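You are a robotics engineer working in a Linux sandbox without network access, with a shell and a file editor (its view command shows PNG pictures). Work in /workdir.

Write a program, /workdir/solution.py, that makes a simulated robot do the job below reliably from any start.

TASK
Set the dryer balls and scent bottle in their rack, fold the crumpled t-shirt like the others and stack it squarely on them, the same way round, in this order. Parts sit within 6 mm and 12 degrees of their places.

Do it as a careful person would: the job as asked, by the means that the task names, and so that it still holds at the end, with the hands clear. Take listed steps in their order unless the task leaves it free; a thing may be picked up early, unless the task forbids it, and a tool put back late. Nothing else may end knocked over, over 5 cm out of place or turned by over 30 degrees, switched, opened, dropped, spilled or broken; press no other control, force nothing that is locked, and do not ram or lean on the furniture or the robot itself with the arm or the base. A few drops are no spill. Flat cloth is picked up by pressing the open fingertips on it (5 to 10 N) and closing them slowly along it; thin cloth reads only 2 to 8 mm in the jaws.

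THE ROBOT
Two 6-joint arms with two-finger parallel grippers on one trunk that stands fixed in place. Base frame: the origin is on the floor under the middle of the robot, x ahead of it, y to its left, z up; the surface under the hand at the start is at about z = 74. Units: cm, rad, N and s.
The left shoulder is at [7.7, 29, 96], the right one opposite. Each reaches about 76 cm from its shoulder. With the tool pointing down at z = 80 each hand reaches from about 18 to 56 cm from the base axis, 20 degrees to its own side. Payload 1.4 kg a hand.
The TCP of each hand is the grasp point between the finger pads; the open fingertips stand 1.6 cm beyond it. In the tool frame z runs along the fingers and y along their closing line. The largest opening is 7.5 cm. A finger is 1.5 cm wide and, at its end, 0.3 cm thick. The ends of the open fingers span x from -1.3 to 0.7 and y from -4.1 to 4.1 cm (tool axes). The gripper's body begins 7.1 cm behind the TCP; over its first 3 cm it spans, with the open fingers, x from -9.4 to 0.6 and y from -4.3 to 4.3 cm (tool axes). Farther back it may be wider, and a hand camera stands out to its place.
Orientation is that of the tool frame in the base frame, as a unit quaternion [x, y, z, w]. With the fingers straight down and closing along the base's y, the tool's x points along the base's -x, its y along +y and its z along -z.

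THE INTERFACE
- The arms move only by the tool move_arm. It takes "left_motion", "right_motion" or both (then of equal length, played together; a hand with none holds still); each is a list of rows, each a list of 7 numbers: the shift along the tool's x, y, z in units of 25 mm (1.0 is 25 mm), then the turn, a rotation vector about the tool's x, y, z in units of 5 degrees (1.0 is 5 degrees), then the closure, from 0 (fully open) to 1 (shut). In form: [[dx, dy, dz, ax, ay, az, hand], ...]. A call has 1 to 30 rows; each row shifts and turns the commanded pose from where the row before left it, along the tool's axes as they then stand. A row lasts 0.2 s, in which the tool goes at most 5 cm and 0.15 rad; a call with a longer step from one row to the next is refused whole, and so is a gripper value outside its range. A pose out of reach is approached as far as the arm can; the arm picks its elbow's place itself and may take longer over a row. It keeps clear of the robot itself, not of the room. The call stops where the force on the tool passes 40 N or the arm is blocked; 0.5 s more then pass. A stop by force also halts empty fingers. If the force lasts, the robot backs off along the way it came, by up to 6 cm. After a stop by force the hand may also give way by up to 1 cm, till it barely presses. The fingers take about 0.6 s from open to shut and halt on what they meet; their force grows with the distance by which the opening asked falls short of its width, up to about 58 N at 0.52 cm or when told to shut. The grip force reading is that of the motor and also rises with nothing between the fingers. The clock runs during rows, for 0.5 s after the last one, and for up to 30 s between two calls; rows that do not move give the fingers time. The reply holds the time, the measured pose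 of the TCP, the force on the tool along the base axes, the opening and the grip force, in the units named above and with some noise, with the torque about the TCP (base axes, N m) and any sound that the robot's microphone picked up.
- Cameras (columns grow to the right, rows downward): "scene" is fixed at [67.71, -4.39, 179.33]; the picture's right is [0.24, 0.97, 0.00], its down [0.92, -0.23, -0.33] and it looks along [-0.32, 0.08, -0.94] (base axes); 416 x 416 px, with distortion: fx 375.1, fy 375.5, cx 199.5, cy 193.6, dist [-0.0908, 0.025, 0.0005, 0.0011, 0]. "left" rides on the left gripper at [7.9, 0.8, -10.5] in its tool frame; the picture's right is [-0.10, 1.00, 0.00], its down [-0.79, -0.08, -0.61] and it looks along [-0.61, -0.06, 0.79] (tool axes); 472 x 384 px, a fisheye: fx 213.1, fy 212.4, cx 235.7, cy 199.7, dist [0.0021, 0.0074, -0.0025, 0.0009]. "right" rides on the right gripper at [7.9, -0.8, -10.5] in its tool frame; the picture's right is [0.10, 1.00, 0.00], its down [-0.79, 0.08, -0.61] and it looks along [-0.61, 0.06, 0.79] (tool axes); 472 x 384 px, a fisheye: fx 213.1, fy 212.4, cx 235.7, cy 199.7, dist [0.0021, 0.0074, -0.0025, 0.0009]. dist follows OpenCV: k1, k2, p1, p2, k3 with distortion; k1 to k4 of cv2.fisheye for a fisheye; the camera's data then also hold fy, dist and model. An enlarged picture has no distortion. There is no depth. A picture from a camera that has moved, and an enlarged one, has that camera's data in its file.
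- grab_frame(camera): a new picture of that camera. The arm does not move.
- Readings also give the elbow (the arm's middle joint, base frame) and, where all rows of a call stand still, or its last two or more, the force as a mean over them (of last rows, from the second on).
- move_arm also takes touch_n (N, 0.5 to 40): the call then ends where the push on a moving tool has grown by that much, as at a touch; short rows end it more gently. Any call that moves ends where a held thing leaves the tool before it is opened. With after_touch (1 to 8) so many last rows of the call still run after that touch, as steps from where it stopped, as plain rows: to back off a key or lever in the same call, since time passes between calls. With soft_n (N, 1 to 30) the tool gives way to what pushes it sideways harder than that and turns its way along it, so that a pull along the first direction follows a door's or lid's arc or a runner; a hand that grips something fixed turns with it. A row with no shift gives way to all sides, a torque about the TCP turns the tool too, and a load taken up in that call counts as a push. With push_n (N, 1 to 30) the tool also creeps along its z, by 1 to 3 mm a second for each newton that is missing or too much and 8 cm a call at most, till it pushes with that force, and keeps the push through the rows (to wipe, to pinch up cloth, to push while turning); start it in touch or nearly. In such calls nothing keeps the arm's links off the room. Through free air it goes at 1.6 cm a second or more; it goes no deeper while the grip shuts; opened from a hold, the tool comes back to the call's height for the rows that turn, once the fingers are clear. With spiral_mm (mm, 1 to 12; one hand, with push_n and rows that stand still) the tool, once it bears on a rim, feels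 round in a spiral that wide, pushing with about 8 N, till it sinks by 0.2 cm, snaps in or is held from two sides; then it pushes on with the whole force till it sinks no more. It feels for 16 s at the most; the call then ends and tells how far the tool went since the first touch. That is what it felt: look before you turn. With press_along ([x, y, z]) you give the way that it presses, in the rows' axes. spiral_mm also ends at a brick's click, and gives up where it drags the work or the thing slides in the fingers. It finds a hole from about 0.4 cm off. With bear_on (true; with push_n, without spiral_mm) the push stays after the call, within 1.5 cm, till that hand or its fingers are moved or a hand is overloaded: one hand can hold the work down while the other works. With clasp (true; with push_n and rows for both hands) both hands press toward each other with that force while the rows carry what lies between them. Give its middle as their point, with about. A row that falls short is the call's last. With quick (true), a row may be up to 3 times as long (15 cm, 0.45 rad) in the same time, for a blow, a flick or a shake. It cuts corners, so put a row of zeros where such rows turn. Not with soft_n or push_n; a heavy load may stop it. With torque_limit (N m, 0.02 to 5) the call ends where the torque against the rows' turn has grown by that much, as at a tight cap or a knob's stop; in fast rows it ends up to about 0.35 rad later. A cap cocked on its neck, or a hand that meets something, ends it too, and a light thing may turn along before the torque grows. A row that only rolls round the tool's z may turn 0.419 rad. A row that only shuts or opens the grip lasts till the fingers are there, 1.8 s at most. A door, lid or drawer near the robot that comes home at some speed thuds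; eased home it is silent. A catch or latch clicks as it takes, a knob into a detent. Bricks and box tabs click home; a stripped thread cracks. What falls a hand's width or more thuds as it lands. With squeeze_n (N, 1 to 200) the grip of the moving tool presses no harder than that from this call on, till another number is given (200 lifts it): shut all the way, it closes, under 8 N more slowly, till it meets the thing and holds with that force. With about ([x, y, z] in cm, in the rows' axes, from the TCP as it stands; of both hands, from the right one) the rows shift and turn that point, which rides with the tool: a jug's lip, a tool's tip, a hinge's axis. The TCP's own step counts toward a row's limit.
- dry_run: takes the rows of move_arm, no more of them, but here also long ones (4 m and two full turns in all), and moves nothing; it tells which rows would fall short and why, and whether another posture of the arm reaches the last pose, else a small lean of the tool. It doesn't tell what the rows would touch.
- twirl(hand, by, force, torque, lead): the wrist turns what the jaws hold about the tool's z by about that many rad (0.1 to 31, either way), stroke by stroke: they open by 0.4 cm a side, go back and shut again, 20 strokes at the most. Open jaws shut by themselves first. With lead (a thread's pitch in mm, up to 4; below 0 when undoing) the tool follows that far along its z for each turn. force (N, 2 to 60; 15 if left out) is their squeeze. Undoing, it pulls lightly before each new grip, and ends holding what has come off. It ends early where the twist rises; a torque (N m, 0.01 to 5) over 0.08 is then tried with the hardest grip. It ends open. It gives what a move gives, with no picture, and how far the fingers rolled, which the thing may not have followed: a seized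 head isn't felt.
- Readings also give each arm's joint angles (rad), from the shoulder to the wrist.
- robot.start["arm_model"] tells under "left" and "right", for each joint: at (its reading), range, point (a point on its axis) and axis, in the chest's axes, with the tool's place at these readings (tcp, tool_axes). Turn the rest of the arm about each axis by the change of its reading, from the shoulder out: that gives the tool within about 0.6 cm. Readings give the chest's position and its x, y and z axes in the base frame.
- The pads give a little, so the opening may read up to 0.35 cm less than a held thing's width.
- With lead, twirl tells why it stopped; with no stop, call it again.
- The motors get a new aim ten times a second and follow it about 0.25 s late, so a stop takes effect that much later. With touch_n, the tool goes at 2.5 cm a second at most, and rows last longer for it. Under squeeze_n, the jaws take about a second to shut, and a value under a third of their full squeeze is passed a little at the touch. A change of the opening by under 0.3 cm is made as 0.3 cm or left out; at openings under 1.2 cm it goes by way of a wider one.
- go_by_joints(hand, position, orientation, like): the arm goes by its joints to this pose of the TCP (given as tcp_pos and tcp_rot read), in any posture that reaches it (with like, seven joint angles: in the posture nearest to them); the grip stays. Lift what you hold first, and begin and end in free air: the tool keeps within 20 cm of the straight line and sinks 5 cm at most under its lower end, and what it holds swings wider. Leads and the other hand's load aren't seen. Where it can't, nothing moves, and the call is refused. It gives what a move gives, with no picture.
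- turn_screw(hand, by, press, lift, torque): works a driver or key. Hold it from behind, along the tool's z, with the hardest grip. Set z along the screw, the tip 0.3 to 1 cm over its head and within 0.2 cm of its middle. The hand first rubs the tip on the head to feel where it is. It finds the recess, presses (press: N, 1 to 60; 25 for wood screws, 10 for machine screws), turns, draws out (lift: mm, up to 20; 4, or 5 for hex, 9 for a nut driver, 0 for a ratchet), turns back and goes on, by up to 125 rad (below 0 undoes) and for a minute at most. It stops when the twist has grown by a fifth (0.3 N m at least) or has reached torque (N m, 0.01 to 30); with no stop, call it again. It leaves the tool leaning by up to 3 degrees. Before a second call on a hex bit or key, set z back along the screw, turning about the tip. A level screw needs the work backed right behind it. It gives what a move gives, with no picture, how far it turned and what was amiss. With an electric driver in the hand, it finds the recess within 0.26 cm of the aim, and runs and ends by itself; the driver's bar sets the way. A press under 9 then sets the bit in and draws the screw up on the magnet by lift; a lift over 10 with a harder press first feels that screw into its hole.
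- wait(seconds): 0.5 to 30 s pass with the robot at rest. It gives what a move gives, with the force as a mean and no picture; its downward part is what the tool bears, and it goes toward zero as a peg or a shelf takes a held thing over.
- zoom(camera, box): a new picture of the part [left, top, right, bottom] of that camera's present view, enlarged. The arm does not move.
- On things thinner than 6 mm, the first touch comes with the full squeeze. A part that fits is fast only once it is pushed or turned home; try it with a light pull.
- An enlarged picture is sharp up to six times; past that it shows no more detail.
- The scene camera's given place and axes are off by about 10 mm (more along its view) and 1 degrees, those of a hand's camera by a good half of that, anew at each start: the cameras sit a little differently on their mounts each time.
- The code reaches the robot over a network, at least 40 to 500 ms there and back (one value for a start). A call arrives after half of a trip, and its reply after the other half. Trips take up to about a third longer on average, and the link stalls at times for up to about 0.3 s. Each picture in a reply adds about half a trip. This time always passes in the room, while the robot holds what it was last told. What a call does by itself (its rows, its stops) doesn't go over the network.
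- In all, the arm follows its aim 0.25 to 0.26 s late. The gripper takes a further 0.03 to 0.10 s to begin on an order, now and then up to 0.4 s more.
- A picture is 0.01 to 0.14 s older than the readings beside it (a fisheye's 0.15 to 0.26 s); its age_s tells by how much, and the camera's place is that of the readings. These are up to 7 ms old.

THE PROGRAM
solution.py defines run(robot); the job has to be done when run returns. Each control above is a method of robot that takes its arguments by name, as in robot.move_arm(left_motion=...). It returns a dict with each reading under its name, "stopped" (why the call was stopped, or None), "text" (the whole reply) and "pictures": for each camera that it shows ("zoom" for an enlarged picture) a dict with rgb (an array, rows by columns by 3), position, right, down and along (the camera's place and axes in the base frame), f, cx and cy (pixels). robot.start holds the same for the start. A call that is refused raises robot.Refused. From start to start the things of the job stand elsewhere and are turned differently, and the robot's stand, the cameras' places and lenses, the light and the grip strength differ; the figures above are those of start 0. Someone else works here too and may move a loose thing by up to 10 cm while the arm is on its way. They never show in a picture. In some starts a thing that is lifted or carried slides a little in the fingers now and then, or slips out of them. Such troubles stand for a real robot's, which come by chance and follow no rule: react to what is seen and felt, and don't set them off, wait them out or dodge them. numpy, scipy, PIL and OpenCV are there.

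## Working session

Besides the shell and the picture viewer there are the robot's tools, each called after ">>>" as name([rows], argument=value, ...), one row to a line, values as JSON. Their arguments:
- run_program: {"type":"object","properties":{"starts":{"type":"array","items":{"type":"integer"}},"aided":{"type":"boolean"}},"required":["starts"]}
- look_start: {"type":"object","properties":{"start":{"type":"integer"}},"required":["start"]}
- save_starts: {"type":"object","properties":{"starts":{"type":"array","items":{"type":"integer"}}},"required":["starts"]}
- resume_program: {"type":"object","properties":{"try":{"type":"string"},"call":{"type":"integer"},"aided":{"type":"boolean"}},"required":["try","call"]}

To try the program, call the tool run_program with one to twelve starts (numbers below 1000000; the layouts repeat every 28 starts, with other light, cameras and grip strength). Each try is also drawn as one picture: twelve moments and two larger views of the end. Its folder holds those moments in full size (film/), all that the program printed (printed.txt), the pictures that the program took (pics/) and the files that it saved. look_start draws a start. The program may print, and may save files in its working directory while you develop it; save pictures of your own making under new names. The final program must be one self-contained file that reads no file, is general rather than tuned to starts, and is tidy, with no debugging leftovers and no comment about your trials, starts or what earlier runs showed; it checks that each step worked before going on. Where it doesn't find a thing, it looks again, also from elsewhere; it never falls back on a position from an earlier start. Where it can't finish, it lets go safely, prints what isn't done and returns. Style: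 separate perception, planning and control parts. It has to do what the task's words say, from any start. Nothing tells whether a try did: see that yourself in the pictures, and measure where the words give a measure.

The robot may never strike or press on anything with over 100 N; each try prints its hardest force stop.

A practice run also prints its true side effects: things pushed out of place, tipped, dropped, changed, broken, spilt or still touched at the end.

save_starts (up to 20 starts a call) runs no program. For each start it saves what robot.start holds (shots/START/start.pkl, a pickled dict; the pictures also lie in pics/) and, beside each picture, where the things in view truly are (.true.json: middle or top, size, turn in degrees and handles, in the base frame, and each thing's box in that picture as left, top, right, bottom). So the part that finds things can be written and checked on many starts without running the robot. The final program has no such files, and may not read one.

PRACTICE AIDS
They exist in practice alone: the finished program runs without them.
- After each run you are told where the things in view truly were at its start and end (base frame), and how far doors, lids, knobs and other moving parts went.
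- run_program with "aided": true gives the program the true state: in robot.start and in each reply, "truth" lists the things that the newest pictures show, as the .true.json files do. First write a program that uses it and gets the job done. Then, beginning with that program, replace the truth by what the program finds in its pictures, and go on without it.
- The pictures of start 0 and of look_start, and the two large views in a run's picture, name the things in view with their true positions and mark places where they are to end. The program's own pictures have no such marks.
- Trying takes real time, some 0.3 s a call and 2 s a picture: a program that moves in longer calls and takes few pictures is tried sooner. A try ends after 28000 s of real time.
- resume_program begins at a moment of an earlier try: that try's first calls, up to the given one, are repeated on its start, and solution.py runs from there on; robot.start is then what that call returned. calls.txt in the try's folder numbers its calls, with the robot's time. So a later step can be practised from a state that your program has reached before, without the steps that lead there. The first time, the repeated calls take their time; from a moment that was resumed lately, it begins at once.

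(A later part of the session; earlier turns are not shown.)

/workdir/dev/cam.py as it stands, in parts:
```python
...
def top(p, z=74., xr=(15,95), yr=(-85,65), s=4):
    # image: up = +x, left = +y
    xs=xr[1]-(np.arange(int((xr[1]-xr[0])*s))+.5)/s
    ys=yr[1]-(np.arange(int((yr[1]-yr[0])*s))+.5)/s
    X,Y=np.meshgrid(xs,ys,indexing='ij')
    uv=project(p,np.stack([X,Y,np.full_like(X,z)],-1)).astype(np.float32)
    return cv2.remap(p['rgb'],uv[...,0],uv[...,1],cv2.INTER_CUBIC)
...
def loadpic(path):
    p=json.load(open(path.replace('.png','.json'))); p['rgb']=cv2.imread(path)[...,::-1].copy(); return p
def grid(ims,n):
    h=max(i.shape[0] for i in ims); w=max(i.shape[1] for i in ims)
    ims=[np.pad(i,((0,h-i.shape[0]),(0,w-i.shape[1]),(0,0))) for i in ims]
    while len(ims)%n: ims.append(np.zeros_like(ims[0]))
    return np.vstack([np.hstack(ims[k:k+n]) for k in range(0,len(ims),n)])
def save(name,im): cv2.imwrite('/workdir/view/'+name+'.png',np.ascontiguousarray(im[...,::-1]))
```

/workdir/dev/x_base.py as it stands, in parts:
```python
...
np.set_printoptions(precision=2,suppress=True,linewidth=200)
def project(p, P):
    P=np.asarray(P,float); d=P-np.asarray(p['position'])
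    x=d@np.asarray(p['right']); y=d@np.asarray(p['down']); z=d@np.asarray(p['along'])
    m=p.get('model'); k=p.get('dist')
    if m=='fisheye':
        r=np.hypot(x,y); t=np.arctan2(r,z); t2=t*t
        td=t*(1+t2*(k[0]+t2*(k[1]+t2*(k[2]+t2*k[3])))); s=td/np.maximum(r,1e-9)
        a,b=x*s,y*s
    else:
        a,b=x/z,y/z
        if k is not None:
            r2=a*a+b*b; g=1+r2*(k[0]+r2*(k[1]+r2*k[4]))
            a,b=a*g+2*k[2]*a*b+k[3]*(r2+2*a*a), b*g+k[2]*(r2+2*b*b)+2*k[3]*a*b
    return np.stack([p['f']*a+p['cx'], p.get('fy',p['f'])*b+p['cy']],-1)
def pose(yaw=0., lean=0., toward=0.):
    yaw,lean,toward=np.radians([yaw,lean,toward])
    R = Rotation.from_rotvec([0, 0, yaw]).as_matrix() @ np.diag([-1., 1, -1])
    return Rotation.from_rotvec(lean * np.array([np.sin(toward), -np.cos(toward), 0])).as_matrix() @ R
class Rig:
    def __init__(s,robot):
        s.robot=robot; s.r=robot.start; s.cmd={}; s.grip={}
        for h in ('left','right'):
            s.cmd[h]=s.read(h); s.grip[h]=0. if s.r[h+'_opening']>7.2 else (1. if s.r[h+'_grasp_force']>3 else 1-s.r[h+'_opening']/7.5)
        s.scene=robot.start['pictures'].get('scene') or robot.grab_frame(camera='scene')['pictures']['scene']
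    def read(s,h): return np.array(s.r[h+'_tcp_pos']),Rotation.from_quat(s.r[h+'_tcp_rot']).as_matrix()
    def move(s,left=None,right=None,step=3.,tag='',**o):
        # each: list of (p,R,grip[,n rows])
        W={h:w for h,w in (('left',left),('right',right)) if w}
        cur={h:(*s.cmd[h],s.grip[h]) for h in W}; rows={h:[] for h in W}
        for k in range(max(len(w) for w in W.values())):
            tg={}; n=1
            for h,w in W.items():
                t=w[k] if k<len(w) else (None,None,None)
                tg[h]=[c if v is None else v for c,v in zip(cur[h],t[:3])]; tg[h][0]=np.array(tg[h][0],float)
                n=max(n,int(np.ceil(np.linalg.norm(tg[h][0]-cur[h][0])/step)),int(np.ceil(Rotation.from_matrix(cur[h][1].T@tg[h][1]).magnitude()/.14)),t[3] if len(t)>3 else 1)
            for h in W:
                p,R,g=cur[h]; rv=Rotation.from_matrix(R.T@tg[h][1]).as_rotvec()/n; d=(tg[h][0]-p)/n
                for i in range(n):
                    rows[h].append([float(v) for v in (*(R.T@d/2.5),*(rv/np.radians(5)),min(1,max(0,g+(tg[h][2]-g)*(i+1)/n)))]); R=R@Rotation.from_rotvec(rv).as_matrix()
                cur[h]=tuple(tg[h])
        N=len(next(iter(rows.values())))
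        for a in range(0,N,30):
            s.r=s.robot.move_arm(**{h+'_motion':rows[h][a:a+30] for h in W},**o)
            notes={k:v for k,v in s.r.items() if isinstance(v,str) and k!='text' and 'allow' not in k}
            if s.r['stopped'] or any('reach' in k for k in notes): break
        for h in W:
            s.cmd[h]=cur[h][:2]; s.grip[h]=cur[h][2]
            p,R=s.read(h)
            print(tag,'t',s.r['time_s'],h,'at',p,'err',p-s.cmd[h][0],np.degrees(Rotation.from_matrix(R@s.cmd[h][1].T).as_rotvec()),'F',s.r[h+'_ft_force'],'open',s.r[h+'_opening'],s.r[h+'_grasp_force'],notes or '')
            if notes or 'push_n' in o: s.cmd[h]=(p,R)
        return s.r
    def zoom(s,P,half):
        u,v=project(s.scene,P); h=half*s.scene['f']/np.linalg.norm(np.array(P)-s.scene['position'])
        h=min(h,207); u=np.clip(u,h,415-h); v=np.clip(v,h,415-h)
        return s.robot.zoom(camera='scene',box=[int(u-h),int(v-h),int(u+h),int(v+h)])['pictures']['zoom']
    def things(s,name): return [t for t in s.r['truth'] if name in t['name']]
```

View /workdir/view/a.png

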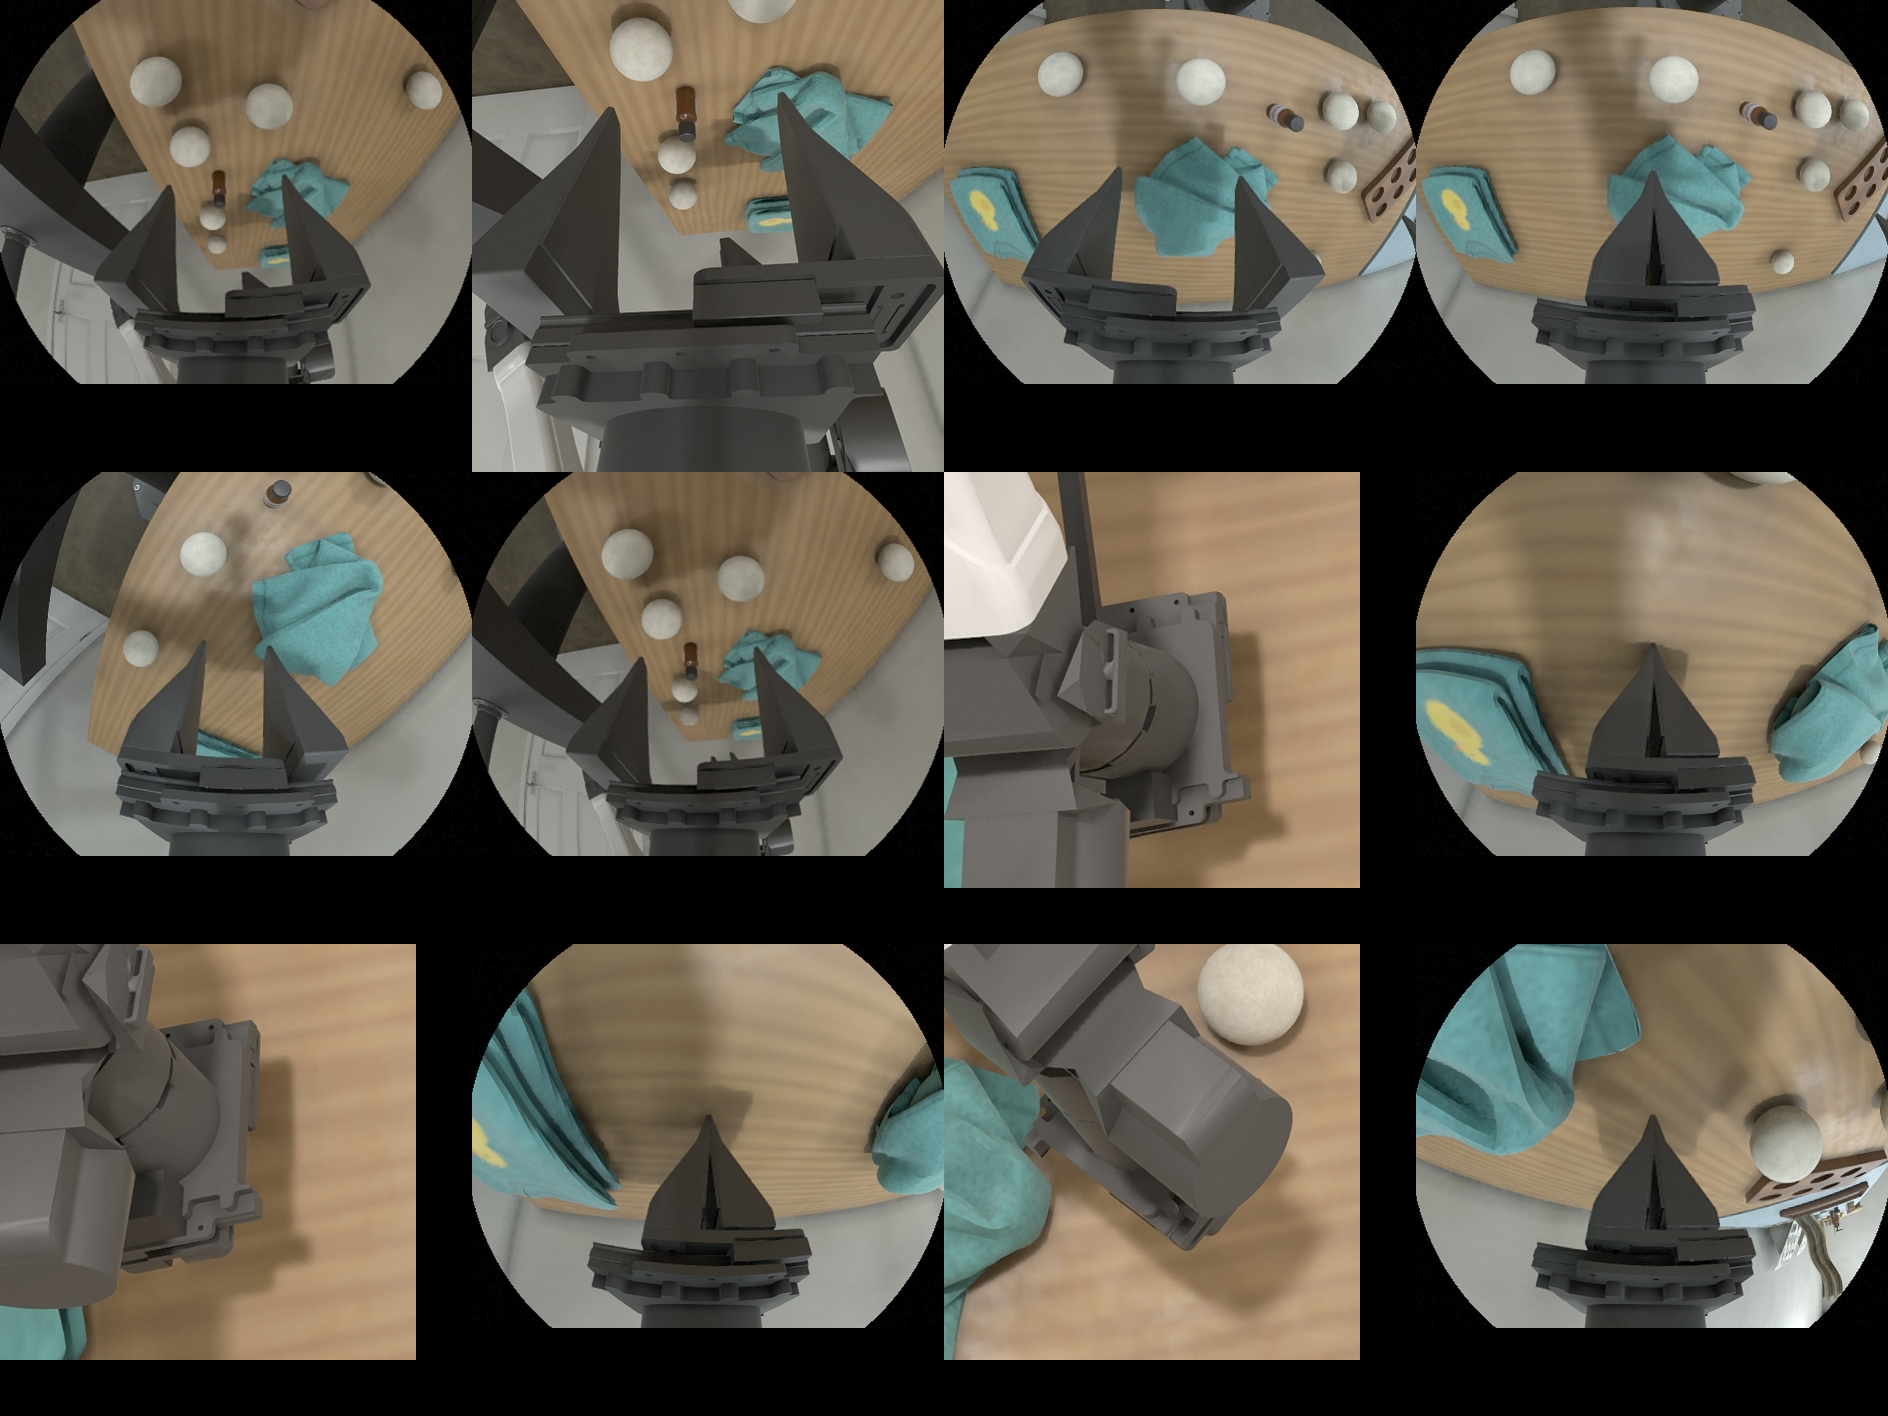

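```bash
cd /workdir/dev; python3 - <<'E'
s=open('x_base.py').read()
s=s.replace("def project(p, P):","""_log=open('log.txt','a')
def log(*a): print(*a,file=_log,flush=True)
SIGN = {'left': 1.0, 'right': -1.0}
LOW = np.array([-2.583, -1.536, 0.5, -1.536, 0.035, -2.059])
HIGH = np.array([3.019, 2.059, 3.054, 1.536, 3.107, 2.059])
def ik(side, p, R):
    s = SIGN[side]
    w = np.asarray(p, float) - R @ (4.4, 0, 16.63) - (6.0, 30.0 * s, 96.0)
    yaw = np.arctan2(w[1], w[0])
    out = np.array([np.cos(yaw), np.sin(yaw), 0.0]); nrm = np.array([-out[1], out[0], 0.0])
    z = R[:, 2]
    pitch = np.arctan2(z @ out, z[2]) % (2 * np.pi)
    r = np.hypot(w[0], w[1]) - 2.0 - 7.4 * np.sin(pitch); h = w[2] - 7.4 * np.cos(pitch)
    c = (r * r + h * h - 26.4 ** 2 - 25.225 ** 2) / (2 * 26.4 * 25.225)
    if abs(c) >= 1: return None
    bend = np.arccos(c)
    q2 = np.arctan2(r, h) - np.arctan2(25.225 * np.sin(bend), 26.4 + 25.225 * c)
    q3 = bend + 0.2402
    y0 = nrm - (nrm @ z) * z
    roll = np.arctan2(y0 @ R[:, 0], y0 @ R[:, 1])
    return np.array([-s * yaw, q2, q3, pitch - q2 - q3, np.pi / 2 + s * np.arcsin(z @ nrm), -s * roll])
def ok(h,p,R):
    q=ik(h,p,R); return q is not None and (q>LOW+.06).all() and (q<HIGH-.06).all()
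def bearing(h,p): return np.degrees(np.arctan2(p[1]-30*SIGN[h],p[0]-6))
def auto(h,p,yaw=None,up=0,least=0):
    b=bearing(h,p); yaw=b if yaw is None else yaw
    for lean in range(least,91,2):
        R=pose(yaw,lean,b)
        if ok(h,p,R) and ok(h,np.add(p,(0,0,up)),R): return R
    raise ValueError(('unreachable',h,p,yaw))
def project(p, P):""")
s=s.replace("print(tag,'t'","log(tag,'t'").replace("notes or '')","str(list(notes.values())[-1:])[:90] if notes else '')")
s+='''    def shirt(s,tag='',P=(48,-12,75),half=38):
        s.zoom(P,half); s.r['truth']=s.robot.grab_frame(camera='scene').get('truth',[]) if False else s.r.get('truth',[])
        for t in s.things('shirt'):
            if 'lies_open' in t or 'folded' not in t['name']: log('SHIRT',tag,{k:v for k,v in t.items() if k!='name'})
    def goto(s,h,p,R=None,grip=None,**o):
        R=auto(h,p) if R is None else R
        return s.move(**{h:[(p,R,grip)]},**o)
    def settle(s,h,p,n=1):
        for i in range(n):
            e=np.array(p)-s.read(h)[0]
            s.move(**{h:[(s.cmd[h][0]+e,None,None,1)]},tag='settle')
    def park(s,*hs):
        s.move(**{h:[(s.cmd[h][0]*(1,1,0)+(0,0,max(88,s.cmd[h][0][2])),None,None),((22,SIGN[h]*45,95),pose(SIGN[h]*30),None)] for h in hs},step=4.5)
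'''
open('x_base.py','w').write(s)
E
cat > x_balls.py <<'E'
def aided_balls(g):
    robot=g.robot
    g.park('left','right'); T=robot.grab_frame(camera='scene')['truth']
    rack=[t for t in T if 'rack' in t['name']][0]; a=np.radians(rack['yaw'])
    ex,ey=np.array([np.cos(a),np.sin(a)]),np.array([-np.sin(a),np.cos(a)])
    c=np.array(rack['centre'][:2])
    holes=[c+ex*u+ey*v for v in (-8.8,-2.05,4.7) for u in (-3.4,3.4)]
    balls=[np.array(t['centre']) for t in T if 'dryer' in t['name']]
    bottle=[np.array(t['centre']) for t in T if 'bottle' in t['name']][0]
    def carry(h,p,q,name,yaw=None,rel=.2,zg=77.3,dz=0):
        p=np.array([*p[:2],zg]); R=auto(h,p,up=10); q=np.array([*q[:2],zg+dz])
        g.move(**{h:[(p+(0,0,10),R,0),(p+(0,0,4),R,0)]},step=4.5); g.settle(h,p+(0,0,4))
        g.move(**{h:[(g.cmd[h][0]-(0,0,4),R,0)]})
        g.move(**{h:[(None,None,1)]},squeeze_n=15)
        R2=auto(h,q,yaw,up=10)
        g.move(**{h:[(p+(0,0,10),R,1),(q+(0,0,10),R2,1),(q+(0,0,3),R2,1)]},step=4.)
        r=robot.grab_frame(camera=h); P=g.read(h)[0]
        t=min((t for t in r['truth'] if name in t['name']),key=lambda t:np.linalg.norm(t['centre']-P)); log('held',t,t['centre']-P)
        d=np.array([*(q[:2]-t['centre'][:2]),0])
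        g.move(**{h:[(g.cmd[h][0]+d,None,1),(g.cmd[h][0]+d-(0,0,4),None,1)]},step=1)
        g.move(**{h:[(None,None,rel,3),(g.cmd[h][0]+(0,0,10),None,rel)]})
    dist=lambda p:np.hypot(p[0]-6,p[1]-30)
    balls.sort(key=dist); holes.sort(key=lambda p:-dist(p)); spot=balls[0].copy()
    for b,hole in zip(balls,holes):
        if dist(b)>59 and b[1]<0:
            g.park('left'); carry('right',b,(42,3),'dryer'); g.park('right'); b=np.array([42,3,76.6])
        be=bearing('left',hole); yaw=be+((rack['yaw']+45-be+45)%90-45)
        carry('left',b,hole,'dryer',yaw,dz=.8)
    b=bottle
    if dist(b)>50:
        g.park('left'); carry('right',b,(36,5),'bottle',zg=78,rel=.3); g.park('right'); b=np.array([36,5,76.6])
    carry('left',b,c+ey*9.5,'bottle',rack['yaw']+90+180*round((bearing('left',c)-rack['yaw']-90)/180),zg=78,dz=.3,rel=.5)
    g.park('left'); robot.grab_frame(camera='scene')
E
cat > x1.py <<'E'
def run(robot):
    g=Rig(robot); aided_balls(g)
E
cat > mk.sh <<'E'
#!/bin/bash
cd /workdir/dev; cat "$@" > ../solution.py; python3 -m py_compile ../solution.py; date
E
chmod +x mk.sh; ./mk.sh x_base.py x_balls.py x1.py
python3 -c "
from cam import *
p=loadpic('../runs/003_start11/pics/003_zoom.png')
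# hole centres read off the rectified zoom
px=np.array([[437,119],[304,216],[461,281],[240,370],[396,436],[176,524],[332,589]])
P=np.stack([75-px[:,1]/25,31-px[:,0]/25],1); c=np.array([75-354/25,31-338/25])
a=np.radians(-113); print(np.round((P-c)@np.array([[np.cos(a),np.sin(a)],[-np.sin(a),np.cos(a)]]).T,2))
"
```

```text
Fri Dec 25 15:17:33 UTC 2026
[[-0.03 10.2 ]
 [-3.41  4.55]
 [ 3.39  4.61]
 [-3.36 -2.12]
 [ 3.42 -2.11]
 [-3.31 -8.79]
 [ 3.45 -8.75]]
```

```bash
cd /workdir/dev; sed -i 's/(-8.8,-2.05,4.7)/(-8.8,-2.1,4.6)/; s/ey\*9.5/ey*10.2/' x_balls.py; ./mk.sh x_base.py x_balls.py x1.py
```

```text
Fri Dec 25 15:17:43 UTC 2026
```

>>> run_program(starts=[14], aided=true)

```text
start 14: the program ran to its end; ended at 162 s after 80 calls; force stops 0; side effects: none; picture: runs/005_start14/film.png
truly, at the start (base frame, cm): wooden ball rack middle [55.9, 34.9, 74.9], turned 93.0 degrees; wool dryer ball middle [47.6, 3.8, 76.6], turned -4.0 degrees; wool dryer ball middle [67.3, 3.4, 76.6], turned -174.0 degrees; wool dryer ball middle [53.1, 21.6, 76.6], turned 3.0 degrees; wool dryer ball middle [41.5, 19.9, 76.6], turned 33.0 degrees; wool dryer ball middle [43.2, -5.8, 76.6], turned 35.0 degrees; wool dryer ball middle [35.1, -21.6, 76.6], turned -111.0 degrees; scent bottle middle [42.5, -15.3, 77.2], turned 22.0 degrees; teal t-shirt middle [57.2, -14.0, 76.2], its own corners (two of the hem, then the upper outer ends) [[52.1, -16.4, 74.3], [57.6, -13.4, 74.2], [60.4, -20.2, 74.1], [52.8, -2.5, 74.1]], the middle of its top edge [61.7, -10.5, 74.2], 22% lying open
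truly, at the end (base frame, cm): wooden ball rack middle [55.9, 34.9, 74.9], turned 93.0 degrees; wool dryer ball middle [57.7, 38.3, 77.5], turned 80.0 degrees; wool dryer ball middle [51.5, 31.4, 77.5], turned -178.0 degrees; wool dryer ball middle [64.5, 32.0, 77.6], turned -44.0 degrees; wool dryer ball middle [64.1, 38.6, 77.5], turned 93.0 degrees; wool dryer ball middle [57.9, 31.6, 77.5], turned 28.0 degrees; wool dryer ball middle [51.2, 38.1, 77.5], turned 0.0 degrees; scent bottle middle [45.8, 34.3, 77.7], turned 94.0 degrees; teal t-shirt middle [57.2, -14.0, 76.2], its own corners (two of the hem, then the upper outer ends) [[52.1, -16.4, 74.3], [57.6, -13.4, 74.2], [60.4, -20.2, 74.1], [52.8, -2.5, 74.1]], the middle of its top edge [61.7, -10.5, 74.2], 22% lying open; folded teal t-shirt middle [59.9, -42.9, 77.1], turned -93.0 degrees; folded teal t-shirt middle [59.8, -42.9, 75.0], turned -96.0 degrees
```

```bash
cd /workdir; R=$(ls -d runs/* | tail -1); ls $R; grep "held" $R/log.txt | cut -c1-260; tail -22 $R/log.txt | cut -c1-200; tail -3 $R/calls.txt
```

```text
calls.txt
film
film.png
log.txt
pics
printed.txt
solution.py
held {'name': 'wool dryer ball', 'centre': [65.0, 38.0, 81.0], 'size': [5.2, 5.0, 5.2], 'yaw': 96.0, 'tilt': 30, 'foot_top_z': [77.4, 84.5]} [ 0.2  -0.38 -1.23]
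held {'name': 'wool dryer ball', 'centre': [64.5, 31.5, 79.9], 'size': [5.2, 5.0, 5.2], 'yaw': -30.0, 'tilt': 22, 'foot_top_z': [76.1, 83.6]} [-0.31 -0.28 -1.15]
held {'name': 'wool dryer ball', 'centre': [57.5, 37.7, 79.7], 'size': [5.2, 5.0, 5.2], 'yaw': 79.0, 'tilt': 8, 'foot_top_z': [76.7, 82.6]} [-0.14 -0.55 -1.8 ]
held {'name': 'wool dryer ball', 'centre': [58.7, 30.7, 82.1], 'size': [5.2, 5.0, 5.2], 'yaw': 32.0, 'tilt': 10, 'foot_top_z': [79.0, 85.3]} [ 0.41 -0.58  0.06]
held {'name': 'wool dryer ball', 'centre': [42.5, 2.5, 80.0], 'size': [5.2, 5.0, 5.2], 'yaw': -85.0, 'tilt': 8, 'foot_top_z': [77.0, 83.1]} [ 0.47 -0.82 -1.02]
held {'name': 'wool dryer ball', 'centre': [51.7, 38.1, 81.9], 'size': [5.2, 5.0, 5.2], 'yaw': 5.0, 'tilt': 2, 'foot_top_z': [79.2, 84.6]} [0.35 0.11 0.1 ]
held {'name': 'wool dryer ball', 'centre': [52.3, 30.4, 82.3], 'size': [5.2, 5.0, 5.2], 'yaw': 179.0, 'tilt': 49, 'foot_top_z': [78.0, 86.7]} [ 0.61 -0.62  0.46]
held {'name': 'scent bottle', 'centre': [36.4, 4.4, 81.2], 'size': [2.4, 2.4, 6.4], 'yaw': 50.0, 'tilt': 2, 'foot_top_z': [77.9, 84.4]} [ 0.48 -0.84 -0.53]
held {'name': 'scent bottle', 'centre': [46.7, 34.3, 81.9], 'size': [2.4, 2.4, 6.4], 'yaw': 94.0, 'tilt': 1, 'foot_top_z': [78.7, 85.1]} [ 0.67 -0.01 -0.18]
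held {'name': 'wool dryer ball', 'centre': [52.3, 30.4, 82.3], 'size': [5.2, 5.0, 5.2], 'yaw': 179.0, 'tilt': 49, 'foot_top_z': [78.0, 86.7]} [ 0.61 -0.62  0.46]
 t 116.9 left at [50.95 31.76 77.84] err [ 0.28 -0.37  0.74] [-0.37 -0.96  0.16] F [1.8, -0.6, 2.9] open 4.98 13.4 
 t 119.6 left at [50.12 31.77 85.97] err [-0.55 -0.36 -1.13] [-0.4   1.5   0.06] F [3.2, -0.8, -1.9] open 5.98 0.1 
 t 122.4 left at [21.89 45.07 95.16] err [-0.11  0.07  0.16] [ 0.3   0.2  -0.57] F [2.9, 2.9, 2.1] open 5.98 0.0 
 t 125.3 right at [ 42.74 -15.17  82.82] err [0.24 0.13 0.82] [ 0.49 -0.72 -0.37] F [-4.6, -1.5, 1.5] open 7.36 0.1 
settle t 126.3 right at [ 42.56 -15.23  81.88] err [0.3 0.2 0.7] [ 0.36 -0.63 -0.26] F [-0.6, 0.5, 2.3] open 7.36 0.1 
 t 127.4 right at [ 42.46 -15.17  77.71] err [0.2  0.26 0.53] [ 0.38 -0.74 -0.26] F [0.6, 0.8, 0.7] open 7.36 0.0 
 t 131.7 right at [ 42.27 -15.3   77.41] err [0.01 0.13 0.23] [ 0.18 -0.32 -0.04] F [-3.9, -1.7, 1.5] open 2.32 13.0 
 t 134.6 right at [35.92  5.24 81.73] err [-0.08  0.24  0.73] [ 0.74 -0.31 -0.11] F [2.0, 2.4, 1.7] open 2.32 12.4 
held {'name': 'scent bottle', 'centre': [36.4, 4.4, 81.2], 'size': [2.4, 2.4, 6.4], 'yaw': 50.0, 'tilt': 2, 'foot_top_z': [77.9, 84.4]} [ 0.48 -0.84 -0.53]
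 t 136.7 right at [35.74  5.74 77.75] err [0.14 0.14 0.75] [ 0.58 -0.25  0.04] F [1.1, 1.0, 2.0] open 2.32 12.2 
 t 139.0 right at [35.7   5.44 85.88] err [ 0.1  -0.16 -1.12] [-0.42  0.55  0.04] F [3.8, 3.8, -0.4] open 5.21 0.0 
 t 142.3 right at [ 22.23 -44.65  94.71] err [ 0.23  0.35 -0.29] [-0.47  0.01  0.2 ] F [-3.2, 4.1, -2.8] open 5.21 0.0 
 t 145.4 left at [36.    4.75 82.82] err [ 0.   -0.25  0.82] [-0.77 -0.45  0.65] F [0.4, 0.1, 3.2] open 7.48 0.0 
settle t 146.4 left at [35.93  5.   81.84] err [-0.07 -0.25  0.66] [-0.48 -0.31  0.54] F [0.0, 1.0, 1.3] open 7.48 0.1 
 t 147.5 left at [35.95  4.94 77.83] err [-0.05 -0.31  0.65] [-0.63 -0.38  0.54] F [-0.7, 0.8, 1.7] open 7.48 0.0 
 t 151.8 left at [35.84  5.11 77.52] err [-0.16 -0.14  0.34] [-0.48 -0.31  0.18] F [0.0, 0.6, 0.8] open 2.32 13.2 
 t 155.1 left at [46.03 34.31 82.08] err [ 0.32 -0.06  0.78] [ 0.48 -0.9   0.21] F [-0.3, -0.7, 0.9] open 2.32 12.1 
held {'name': 'scent bottle', 'centre': [46.7, 34.3, 81.9], 'size': [2.4, 2.4, 6.4], 'yaw': 94.0, 'tilt': 1, 'foot_top_z': [78.7, 85.1]} [ 0.67 -0.01 -0.18]
 t 157.2 left at [44.97 34.45 77.87] err [0.24 0.02 0.57] [ 0.6  -1.02  0.21] F [-0.5, 0.1, 1.6] open 2.32 12.1 
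 t 159.3 left at [44.18 34.28 86.34] err [-0.55 -0.15 -0.96] [0.31 1.15 0.09] F [-0.6, -0.1, -2.3] open 3.71 0.0 
 t 161.4 left at [21.73 44.87 95.02] err [-0.27 -0.13  0.02] [0.6  0.4  0.02] F [3.4, 2.6, 1.7] open 3.71 0.1 
78 159.3 s move_arm
79 161.4 s move_arm
80 161.8 s grab_frame
```

```bash
cd /workdir/dev; python3 - <<'E'
s=open('x_base.py').read()
s=s.replace("s.robot=robot; s.r=robot.start; s.cmd={}; s.grip={}","s.robot=robot; s.r=robot.start if 'left_tcp_pos' in robot.start else robot.wait(seconds=.5); s.cmd={}; s.grip={}")
s=s.replace("s.zoom(P,half); s.r['truth']=s.robot.grab_frame(camera='scene').get('truth',[]) if False else s.r.get('truth',[])","s.zoom(P,half)")
s=s.replace("return s.robot.zoom(camera='scene',box=[int(u-h),int(v-h),int(u+h),int(v+h)])['pictures']['zoom']","r=s.robot.zoom(camera='scene',box=[int(u-h),int(v-h),int(u+h),int(v+h)]); s.r['truth']=r.get('truth',[]); return r['pictures']['zoom']")
s=s.replace("log('SHIRT',tag,{k:v for k,v in t.items() if k!='name'})","log('SHIRT',tag,'wall %.0f'%(time.time()-T0),{k:v for k,v in t.items() if k not in('name','box')})")
s=s.replace("def log(","T0=time.time()\ndef log(")
s+='''    def pinch(s,P,opening=4.,press=1.6,rows=8,**o):
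        # P: {hand:(xy,R)}
        g0=1-opening/7.5
        tip=lambda xy,R,z:np.array([*xy,z])-R@(-.3,0,1.6)
        s.move(**{h:[(tip(xy,R,83),R,g0),(tip(xy,R,78),R,g0)] for h,(xy,R) in P.items()},step=4.5)
        s.move(**{h:[(tip(xy,R,74-press),R,g0)] for h,(xy,R) in P.items()},step=1.2,tag='down')
        s.move(**{h:[(None,None,1,rows),(None,None,1,2)] for h in P},tag='shut',**o)
'''
open('x_base.py','w').write(s)
E
cat > x1.py <<'E'
def run(robot):
    g=Rig(robot); g.shirt('start',(57,-14,76),16)
    xy=(52.5,-4.5); R=auto('left',(*xy,75),up=6)
    g.pinch({'left':(xy,R)},squeeze_n=200)
    robot.grab_frame(camera='left')
    g.goto('left',(50,0,86)); g.shirt('a'); robot.grab_frame(camera='left')
    g.goto('left',(47,0,100)); g.shirt('b')
    g.move(left=[((47,0,125),auto('left',(47,0,125)),1)],right=[((35,-35,98),pose(60,40,60),0)]); g.shirt('c')
    robot.grab_frame(camera='left'); robot.grab_frame(camera='right')
    robot.wait(seconds=2); g.shirt('d');robot.grab_frame(camera='right')
E
./mk.sh x_base.py x1.py
cat > show.py <<'E'
import sys,glob,os
from cam import *
run=sorted(glob.glob('/workdir/runs/*'))[-1] if len(sys.argv)<2 or sys.argv[1]=='-' else glob.glob('/workdir/runs/'+sys.argv[1]+'*')[0]
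fs=sorted(glob.glob(run+'/pics/*.png'),key=lambda f:int(os.path.basename(f).split('_')[0]))
if len(sys.argv)>2:
    a,b=map(int,sys.argv[2].split(':')); fs=[f for f in fs if a<=int(os.path.basename(f).split('_')[0])<=b]
ims=[]
for f in fs:
    p=loadpic(f); n=os.path.basename(f)[:-4]
    if '000' in n[:3]: continue
    if p['position'][2]>150:
        uv=np.array([[208,208]]); d=np.array(p['along'])+np.array(p['right'])*(208-p['cx'])/p['f']+np.array(p['down'])*(208-p['cy'])/p['f']
        t=(74.3-p['position'][2])/d[2]; c=np.array(p['position'])+t*d; h=208*t/p['f']*.95
        im=top(p,74.3,(c[0]-h,c[0]+h),(c[1]-h,c[1]+h),200/h)[:400,:400].copy(); s=200/h
        st=10 if h>20 else 5
        for x in range(-100,100,st):
            v=int((c[0]+h-x)*s); u=int((c[1]+h-x)*s)
            cv2.line(im,(0,v),(5,v),(255,255,255)); cv2.putText(im,str(x),(6,v+4),0,.33,(255,255,255))
            cv2.line(im,(u,394),(u,400),(255,255,255)); cv2.putText(im,str(x),(u-9,391),0,.33,(255,255,255))
    else: im=cv2.resize(p['rgb'],None,fx=400/472,fy=400/472,interpolation=cv2.INTER_AREA)
    im=(255*(im/255.)**.8).astype(np.uint8)
    cv2.putText(im,n,(30,16),0,.5,(255,255,0),1); ims.append(im)
save('a',grid(ims,min(len(ims),4))); print(run,len(ims))
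E
```

```text
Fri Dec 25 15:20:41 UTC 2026
```

>>> resume_program(try="runs/005_start14", call=80, aided=true)

```text
start 14: the program ran to its end; ended at 186 s after 17 calls; force stops 0; side effects: db tee is still touched; picture: runs/006_start14/film.png
truly, at the start (base frame, cm): wooden ball rack middle [55.9, 34.9, 74.9], turned 93.0 degrees; wool dryer ball middle [47.6, 3.8, 76.6], turned -4.0 degrees; wool dryer ball middle [67.3, 3.4, 76.6], turned -174.0 degrees; wool dryer ball middle [53.1, 21.6, 76.6], turned 3.0 degrees; wool dryer ball middle [41.5, 19.9, 76.6], turned 33.0 degrees; wool dryer ball middle [43.2, -5.8, 76.6], turned 35.0 degrees; wool dryer ball middle [35.1, -21.6, 76.6], turned -111.0 degrees; scent bottle middle [42.5, -15.3, 77.2], turned 22.0 degrees; teal t-shirt middle [57.2, -14.0, 76.2], its own corners (two of the hem, then the upper outer ends) [[52.1, -16.4, 74.3], [57.6, -13.4, 74.2], [60.4, -20.2, 74.1], [52.8, -2.5, 74.1]], the middle of its top edge [61.7, -10.5, 74.2], 22% lying open
truly, at the end (base frame, cm): wooden ball rack middle [55.9, 34.9, 74.9], turned 93.0 degrees; wool dryer ball middle [57.7, 38.3, 77.5], turned 80.0 degrees; wool dryer ball middle [51.5, 31.4, 77.5], turned -178.0 degrees; wool dryer ball middle [64.5, 32.0, 77.6], turned -44.0 degrees; wool dryer ball middle [64.1, 38.6, 77.5], turned 93.0 degrees; wool dryer ball middle [57.9, 31.6, 77.5], turned 28.0 degrees; wool dryer ball middle [51.2, 38.1, 77.5], turned 0.0 degrees; scent bottle middle [45.8, 34.3, 77.7], turned 94.0 degrees; teal t-shirt middle [49.8, -2.2, 94.8], its own corners (two of the hem, then the upper outer ends) [[50.7, -2.2, 87.0], [49.3, 0.0, 74.2], [54.9, -3.8, 76.1], [48.0, 0.0, 120.7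]], the middle of its top edge [50.5, 5.3, 99.2], 14% lying open; folded teal t-shirt middle [59.9, -42.9, 77.1], turned -93.0 degrees; folded teal t-shirt middle [59.8, -42.9, 75.0], turned -96.0 degrees
```

```bash
cd /workdir; R=$(ls -d runs/* | tail -1); cut -c1-360 $R/log.txt; cd dev; python3 show.py
```

```text
SHIRT start wall 94 {'centre': [57.2, -14.0, 76.2], 'corners': [[57.5, -23.6, 75.7], [67.8, -10.9, 75.0], [51.6, -2.4, 74.5], [46.1, -15.8, 75.5]], 'top_z': 80.5, 'own_corners': [[52.1, -16.4, 74.3], [57.6, -13.4, 74.2], [60.4, -20.2, 74.1], [52.8, -2.5, 74.1]], 'lies_open': 0.22, 'neck': [61.7, -10.5, 74.2]}
 t 166.0 left at [52.46 -4.17 80.85] err [ 0.7  -0.22  1.51] [-0.84 -0.75  0.58] F [0.0, 0.3, 0.8] open 4.01 0.0 
down t 167.7 left at [52.83 -4.63 76.76] err [ 1.07 -0.68  3.02] [-2.   -2.1   0.45] F [2.0, -1.1, 4.7] open 4.01 0.0 
shut t 172.9 left at [53.   -4.92 76.65] err [ 1.24 -0.97  2.91] [-2.47 -2.97  0.14] F [-2.0, 1.6, 4.5] open 0.26 60.2 
 t 175.1 left at [50.03 -0.4  87.03] err [ 0.03 -0.4   1.03] [-0.86 -0.6  -0.36] F [-9.7, 5.8, -0.8] open 0.25 59.0 
SHIRT a wall 134 {'centre': [55.4, -11.6, 77.2], 'corners': [[63.9, -19.6, 75.7], [65.5, -7.9, 74.5], [46.7, 1.9, 77.2], [44.8, -15.4, 75.1]], 'top_z': 86.4, 'own_corners': [[52.2, -16.0, 74.2], [57.2, -12.9, 74.1], [60.4, -20.2, 74.1], [49.3, 1.0, 84.8]], 'lies_open': 0.25, 'neck': [60.6, -9.3, 74.5]}
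 t 177.5 left at [46.91 -0.1  99.83] err [-0.09 -0.1  -0.17] [ 0.04  0.43 -0.21] F [9.0, -7.5, 4.5] open 0.25 60.2 
SHIRT b wall 144 {'centre': [53.3, -10.8, 79.3], 'corners': [[60.1, -22.3, 74.3], [67.1, -13.8, 74.1], [46.9, 2.4, 93.1], [43.6, -16.3, 75.2]], 'top_z': 98.9, 'own_corners': [[52.2, -15.9, 74.2], [57.1, -12.7, 74.2], [60.4, -20.2, 74.1], [46.8, 1.0, 97.3]], 'lies_open': 0.27, 'neck': [56.4, -3.3, 75.2]}
 t 181.2 left at [ 46.81   0.22 123.78] err [-0.19  0.22 -1.22] [ 1.09  1.8  -0.19] F [0.8, -0.3, -0.1] open 0.26 60.1 
 t 181.2 right at [ 34.65 -35.38  98.22] err [-0.35 -0.38  0.22] [-0.24  0.28 -0.56] F [-3.7, 2.1, -3.1] open 7.31 0.1 
SHIRT c wall 158 {'centre': [49.6, -2.0, 94.7], 'corners': [[46.1, -11.3, 79.4], [58.4, -7.8, 78.2], [47.4, 9.1, 84.7], [42.4, 5.1, 79.5]], 'top_z': 122.4, 'own_corners': [[50.2, -1.2, 86.9], [49.6, 0.2, 74.2], [54.4, -3.3, 76.0], [48.0, 0.0, 120.6]], 'lies_open': 0.14, 'neck': [49.8, 5.5, 99.2]}
SHIRT d wall 168 {'centre': [49.6, -2.0, 94.7], 'corners': [[44.2, -10.7, 79.0], [57.1, -9.4, 78.6], [50.0, 8.1, 85.0], [43.4, 5.5, 79.5]], 'top_z': 122.4, 'own_corners': [[50.4, -1.8, 87.0], [49.4, 0.0, 74.2], [54.3, -3.5, 76.0], [48.0, 0.0, 120.7]], 'lies_open': 0.14, 'neck': [50.4, 5.6, 99.3]}
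/workdir/runs/006_start14 11
```

View /workdir/view/a.png

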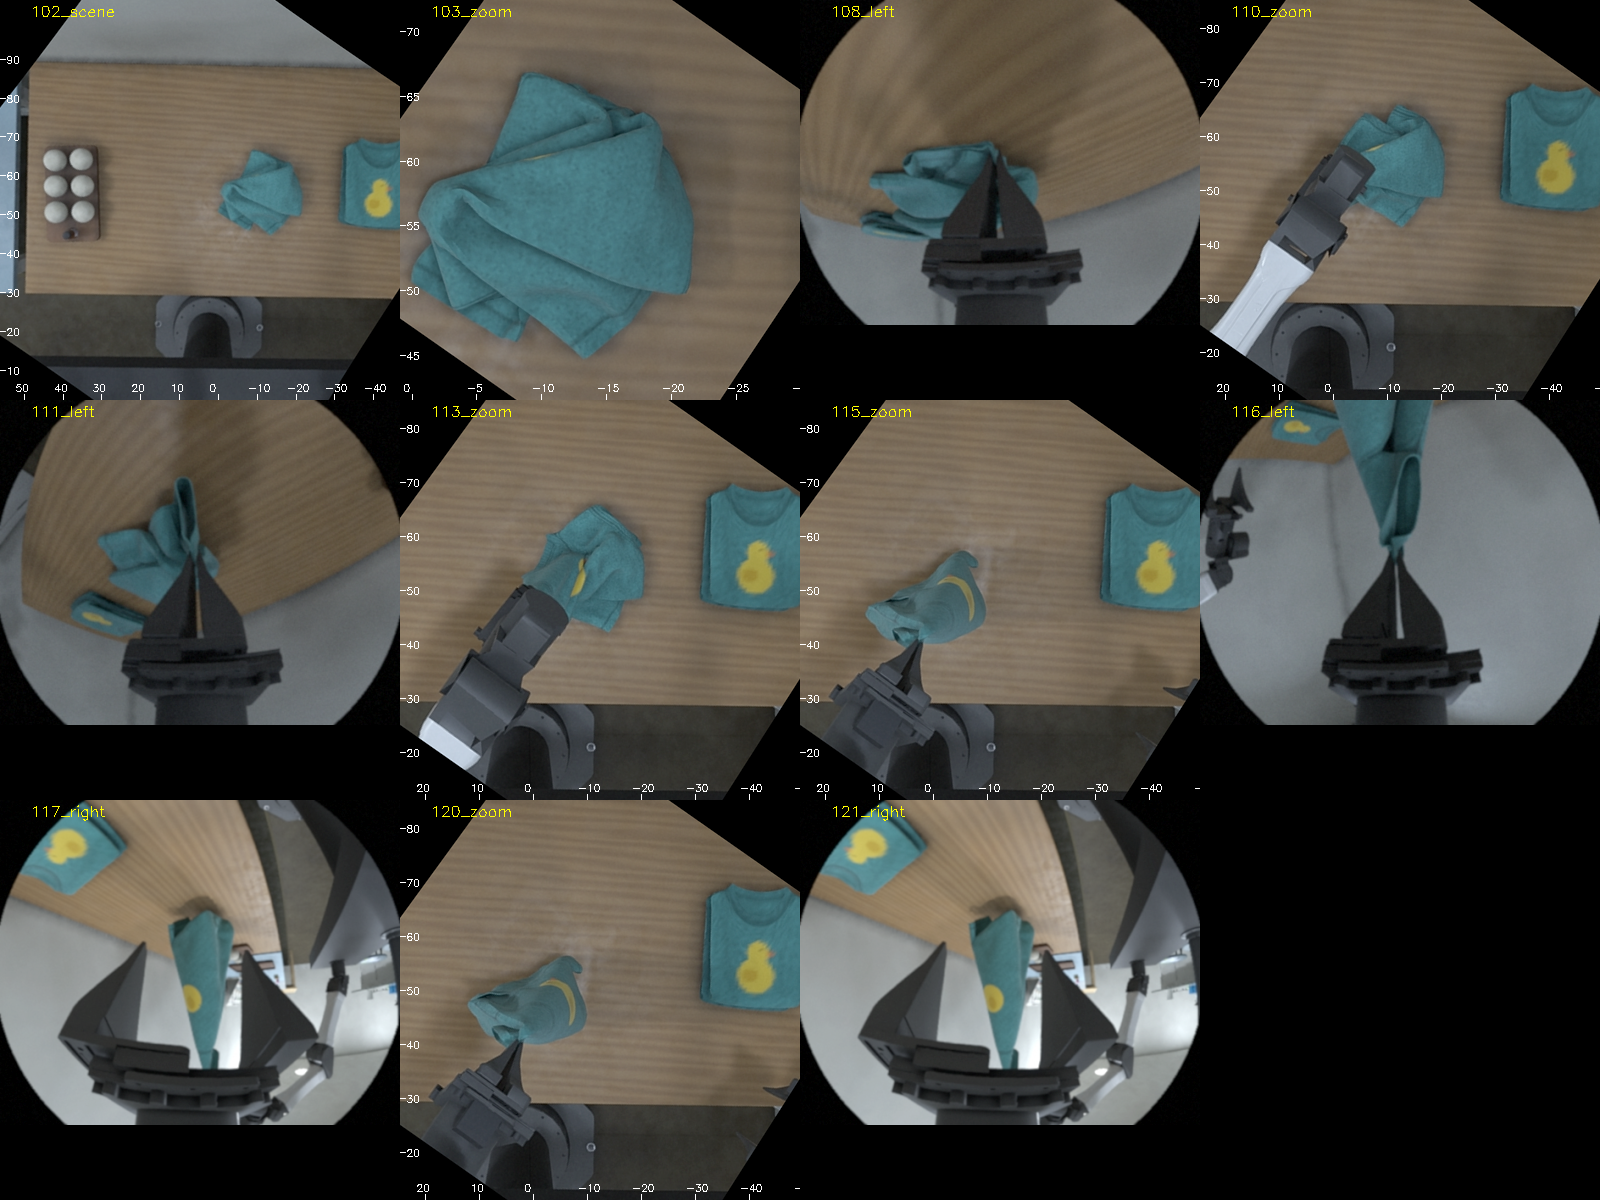

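```bash
cd /workdir/dev; tail -8 ../runs/006_start14/calls.txt
cat > x1.py <<'E'
def run(robot):
    g=Rig(robot)
    g.move(right=[((22,-45,95),pose(-30),0)],left=[((47,-8,130),auto('left',(47,-8,130)),1)],step=4.5)
    g.shirt('hang')
    g.move(left=[(p,auto('left',p),1) for p in ((47,-10,118),(47,5,95),(47,18,80))],step=4)
    g.shirt('laid',(48,-8,75),32)
    robot.grab_frame(camera='left')
E
./mk.sh x_base.py x1.py
```

```text
90 177.7 s zoom
91 181.2 s move_arm
92 181.4 s zoom
93 181.7 s grab_frame
94 182.0 s grab_frame
95 184.8 s wait
96 185.0 s zoom
97 185.3 s grab_frame
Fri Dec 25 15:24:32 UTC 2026
```

>>> resume_program(try="runs/006_start14", call=97, aided=true)

```text
start 14: the program ran to its end; ended at 194 s after 6 calls; force stops 0; side effects: db tee is still touched; picture: runs/007_start14/film.png
truly, at the start (base frame, cm): wooden ball rack middle [55.9, 34.9, 74.9], turned 93.0 degrees; wool dryer ball middle [47.6, 3.8, 76.6], turned -4.0 degrees; wool dryer ball middle [67.3, 3.4, 76.6], turned -174.0 degrees; wool dryer ball middle [53.1, 21.6, 76.6], turned 3.0 degrees; wool dryer ball middle [41.5, 19.9, 76.6], turned 33.0 degrees; wool dryer ball middle [43.2, -5.8, 76.6], turned 35.0 degrees; wool dryer ball middle [35.1, -21.6, 76.6], turned -111.0 degrees; scent bottle middle [42.5, -15.3, 77.2], turned 22.0 degrees; teal t-shirt middle [57.2, -14.0, 76.2], its own corners (two of the hem, then the upper outer ends) [[52.1, -16.4, 74.3], [57.6, -13.4, 74.2], [60.4, -20.2, 74.1], [52.8, -2.5, 74.1]], the middle of its top edge [61.7, -10.5, 74.2], 22% lying open
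truly, at the end (base frame, cm): wooden ball rack middle [55.9, 34.9, 74.9], turned 93.0 degrees; wool dryer ball middle [57.7, 38.3, 77.5], turned 80.0 degrees; wool dryer ball middle [51.5, 31.4, 77.5], turned -178.0 degrees; wool dryer ball middle [64.5, 32.0, 77.6], turned -44.0 degrees; wool dryer ball middle [64.1, 38.6, 77.5], turned 93.0 degrees; wool dryer ball middle [57.9, 31.6, 77.5], turned 28.0 degrees; wool dryer ball middle [51.2, 38.1, 77.5], turned 0.0 degrees; scent bottle middle [45.8, 34.3, 77.7], turned 94.0 degrees; teal t-shirt middle [49.1, -3.9, 76.1], its own corners (two of the hem, then the upper outer ends) [[50.0, -10.8, 75.0], [45.2, -8.1, 74.2], [54.5, -13.6, 74.1], [48.1, 17.2, 80.6]], the middle of its top edge [53.1, 3.0, 74.3], 34% lying open; folded teal t-shirt middle [59.9, -42.9, 77.1], turned -93.0 degrees; folded teal t-shirt middle [59.8, -42.9, 75.0], turned -96.0 degrees
```

```bash
cd /workdir; R=$(ls -d runs/* | tail -1); cut -c1-360 $R/log.txt; tail -1 $R/calls.txt; cd dev; python3 show.py
```

```text
 t 189.1 left at [ 46.92  -7.64 131.34] err [-0.08  0.36  1.34] [-0.87 -1.14  0.26] F [5.0, -3.5, 5.4] open 0.26 59.8 
 t 189.1 right at [ 22.42 -44.78  94.84] err [ 0.42  0.22 -0.16] [ 0.83 -0.46  1.62] F [-2.7, 2.3, -1.2] open 7.31 0.0 
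SHIRT hang wall 65 {'centre': [49.6, -10.9, 102.8], 'corners': [[55.7, -19.4, 86.7], [53.3, -2.8, 112.8], [45.6, -1.8, 87.6], [42.6, -18.4, 87.1]], 'top_z': 130.5, 'own_corners': [[50.5, -12.8, 95.2], [45.1, -7.8, 80.0], [54.1, -13.1, 84.1], [48.8, -8.7, 128.3]], 'lies_open': 0.14, 'neck': [52.2, -3.4, 107.4]}
 t 193.3 left at [49.12 16.36 82.26] err [ 2.12 -1.64  2.26] [-1.87 -3.32 -0.84] F [2.2, -0.9, 1.9] open 0.25 59.9 
SHIRT laid wall 79 {'centre': [49.1, -3.9, 76.1], 'corners': [[42.1, -19.4, 74.3], [58.6, -16.1, 74.6], [50.9, 16.7, 78.6], [45.5, 15.4, 77.9]], 'top_z': 82.1, 'own_corners': [[50.0, -10.8, 75.0], [45.2, -8.1, 74.2], [54.5, -13.6, 74.1], [48.1, 17.2, 80.6]], 'lies_open': 0.34, 'neck': [53.1, 3.0, 74.3]}
103 193.8 s grab_frame
/workdir/runs/007_start14 5
```

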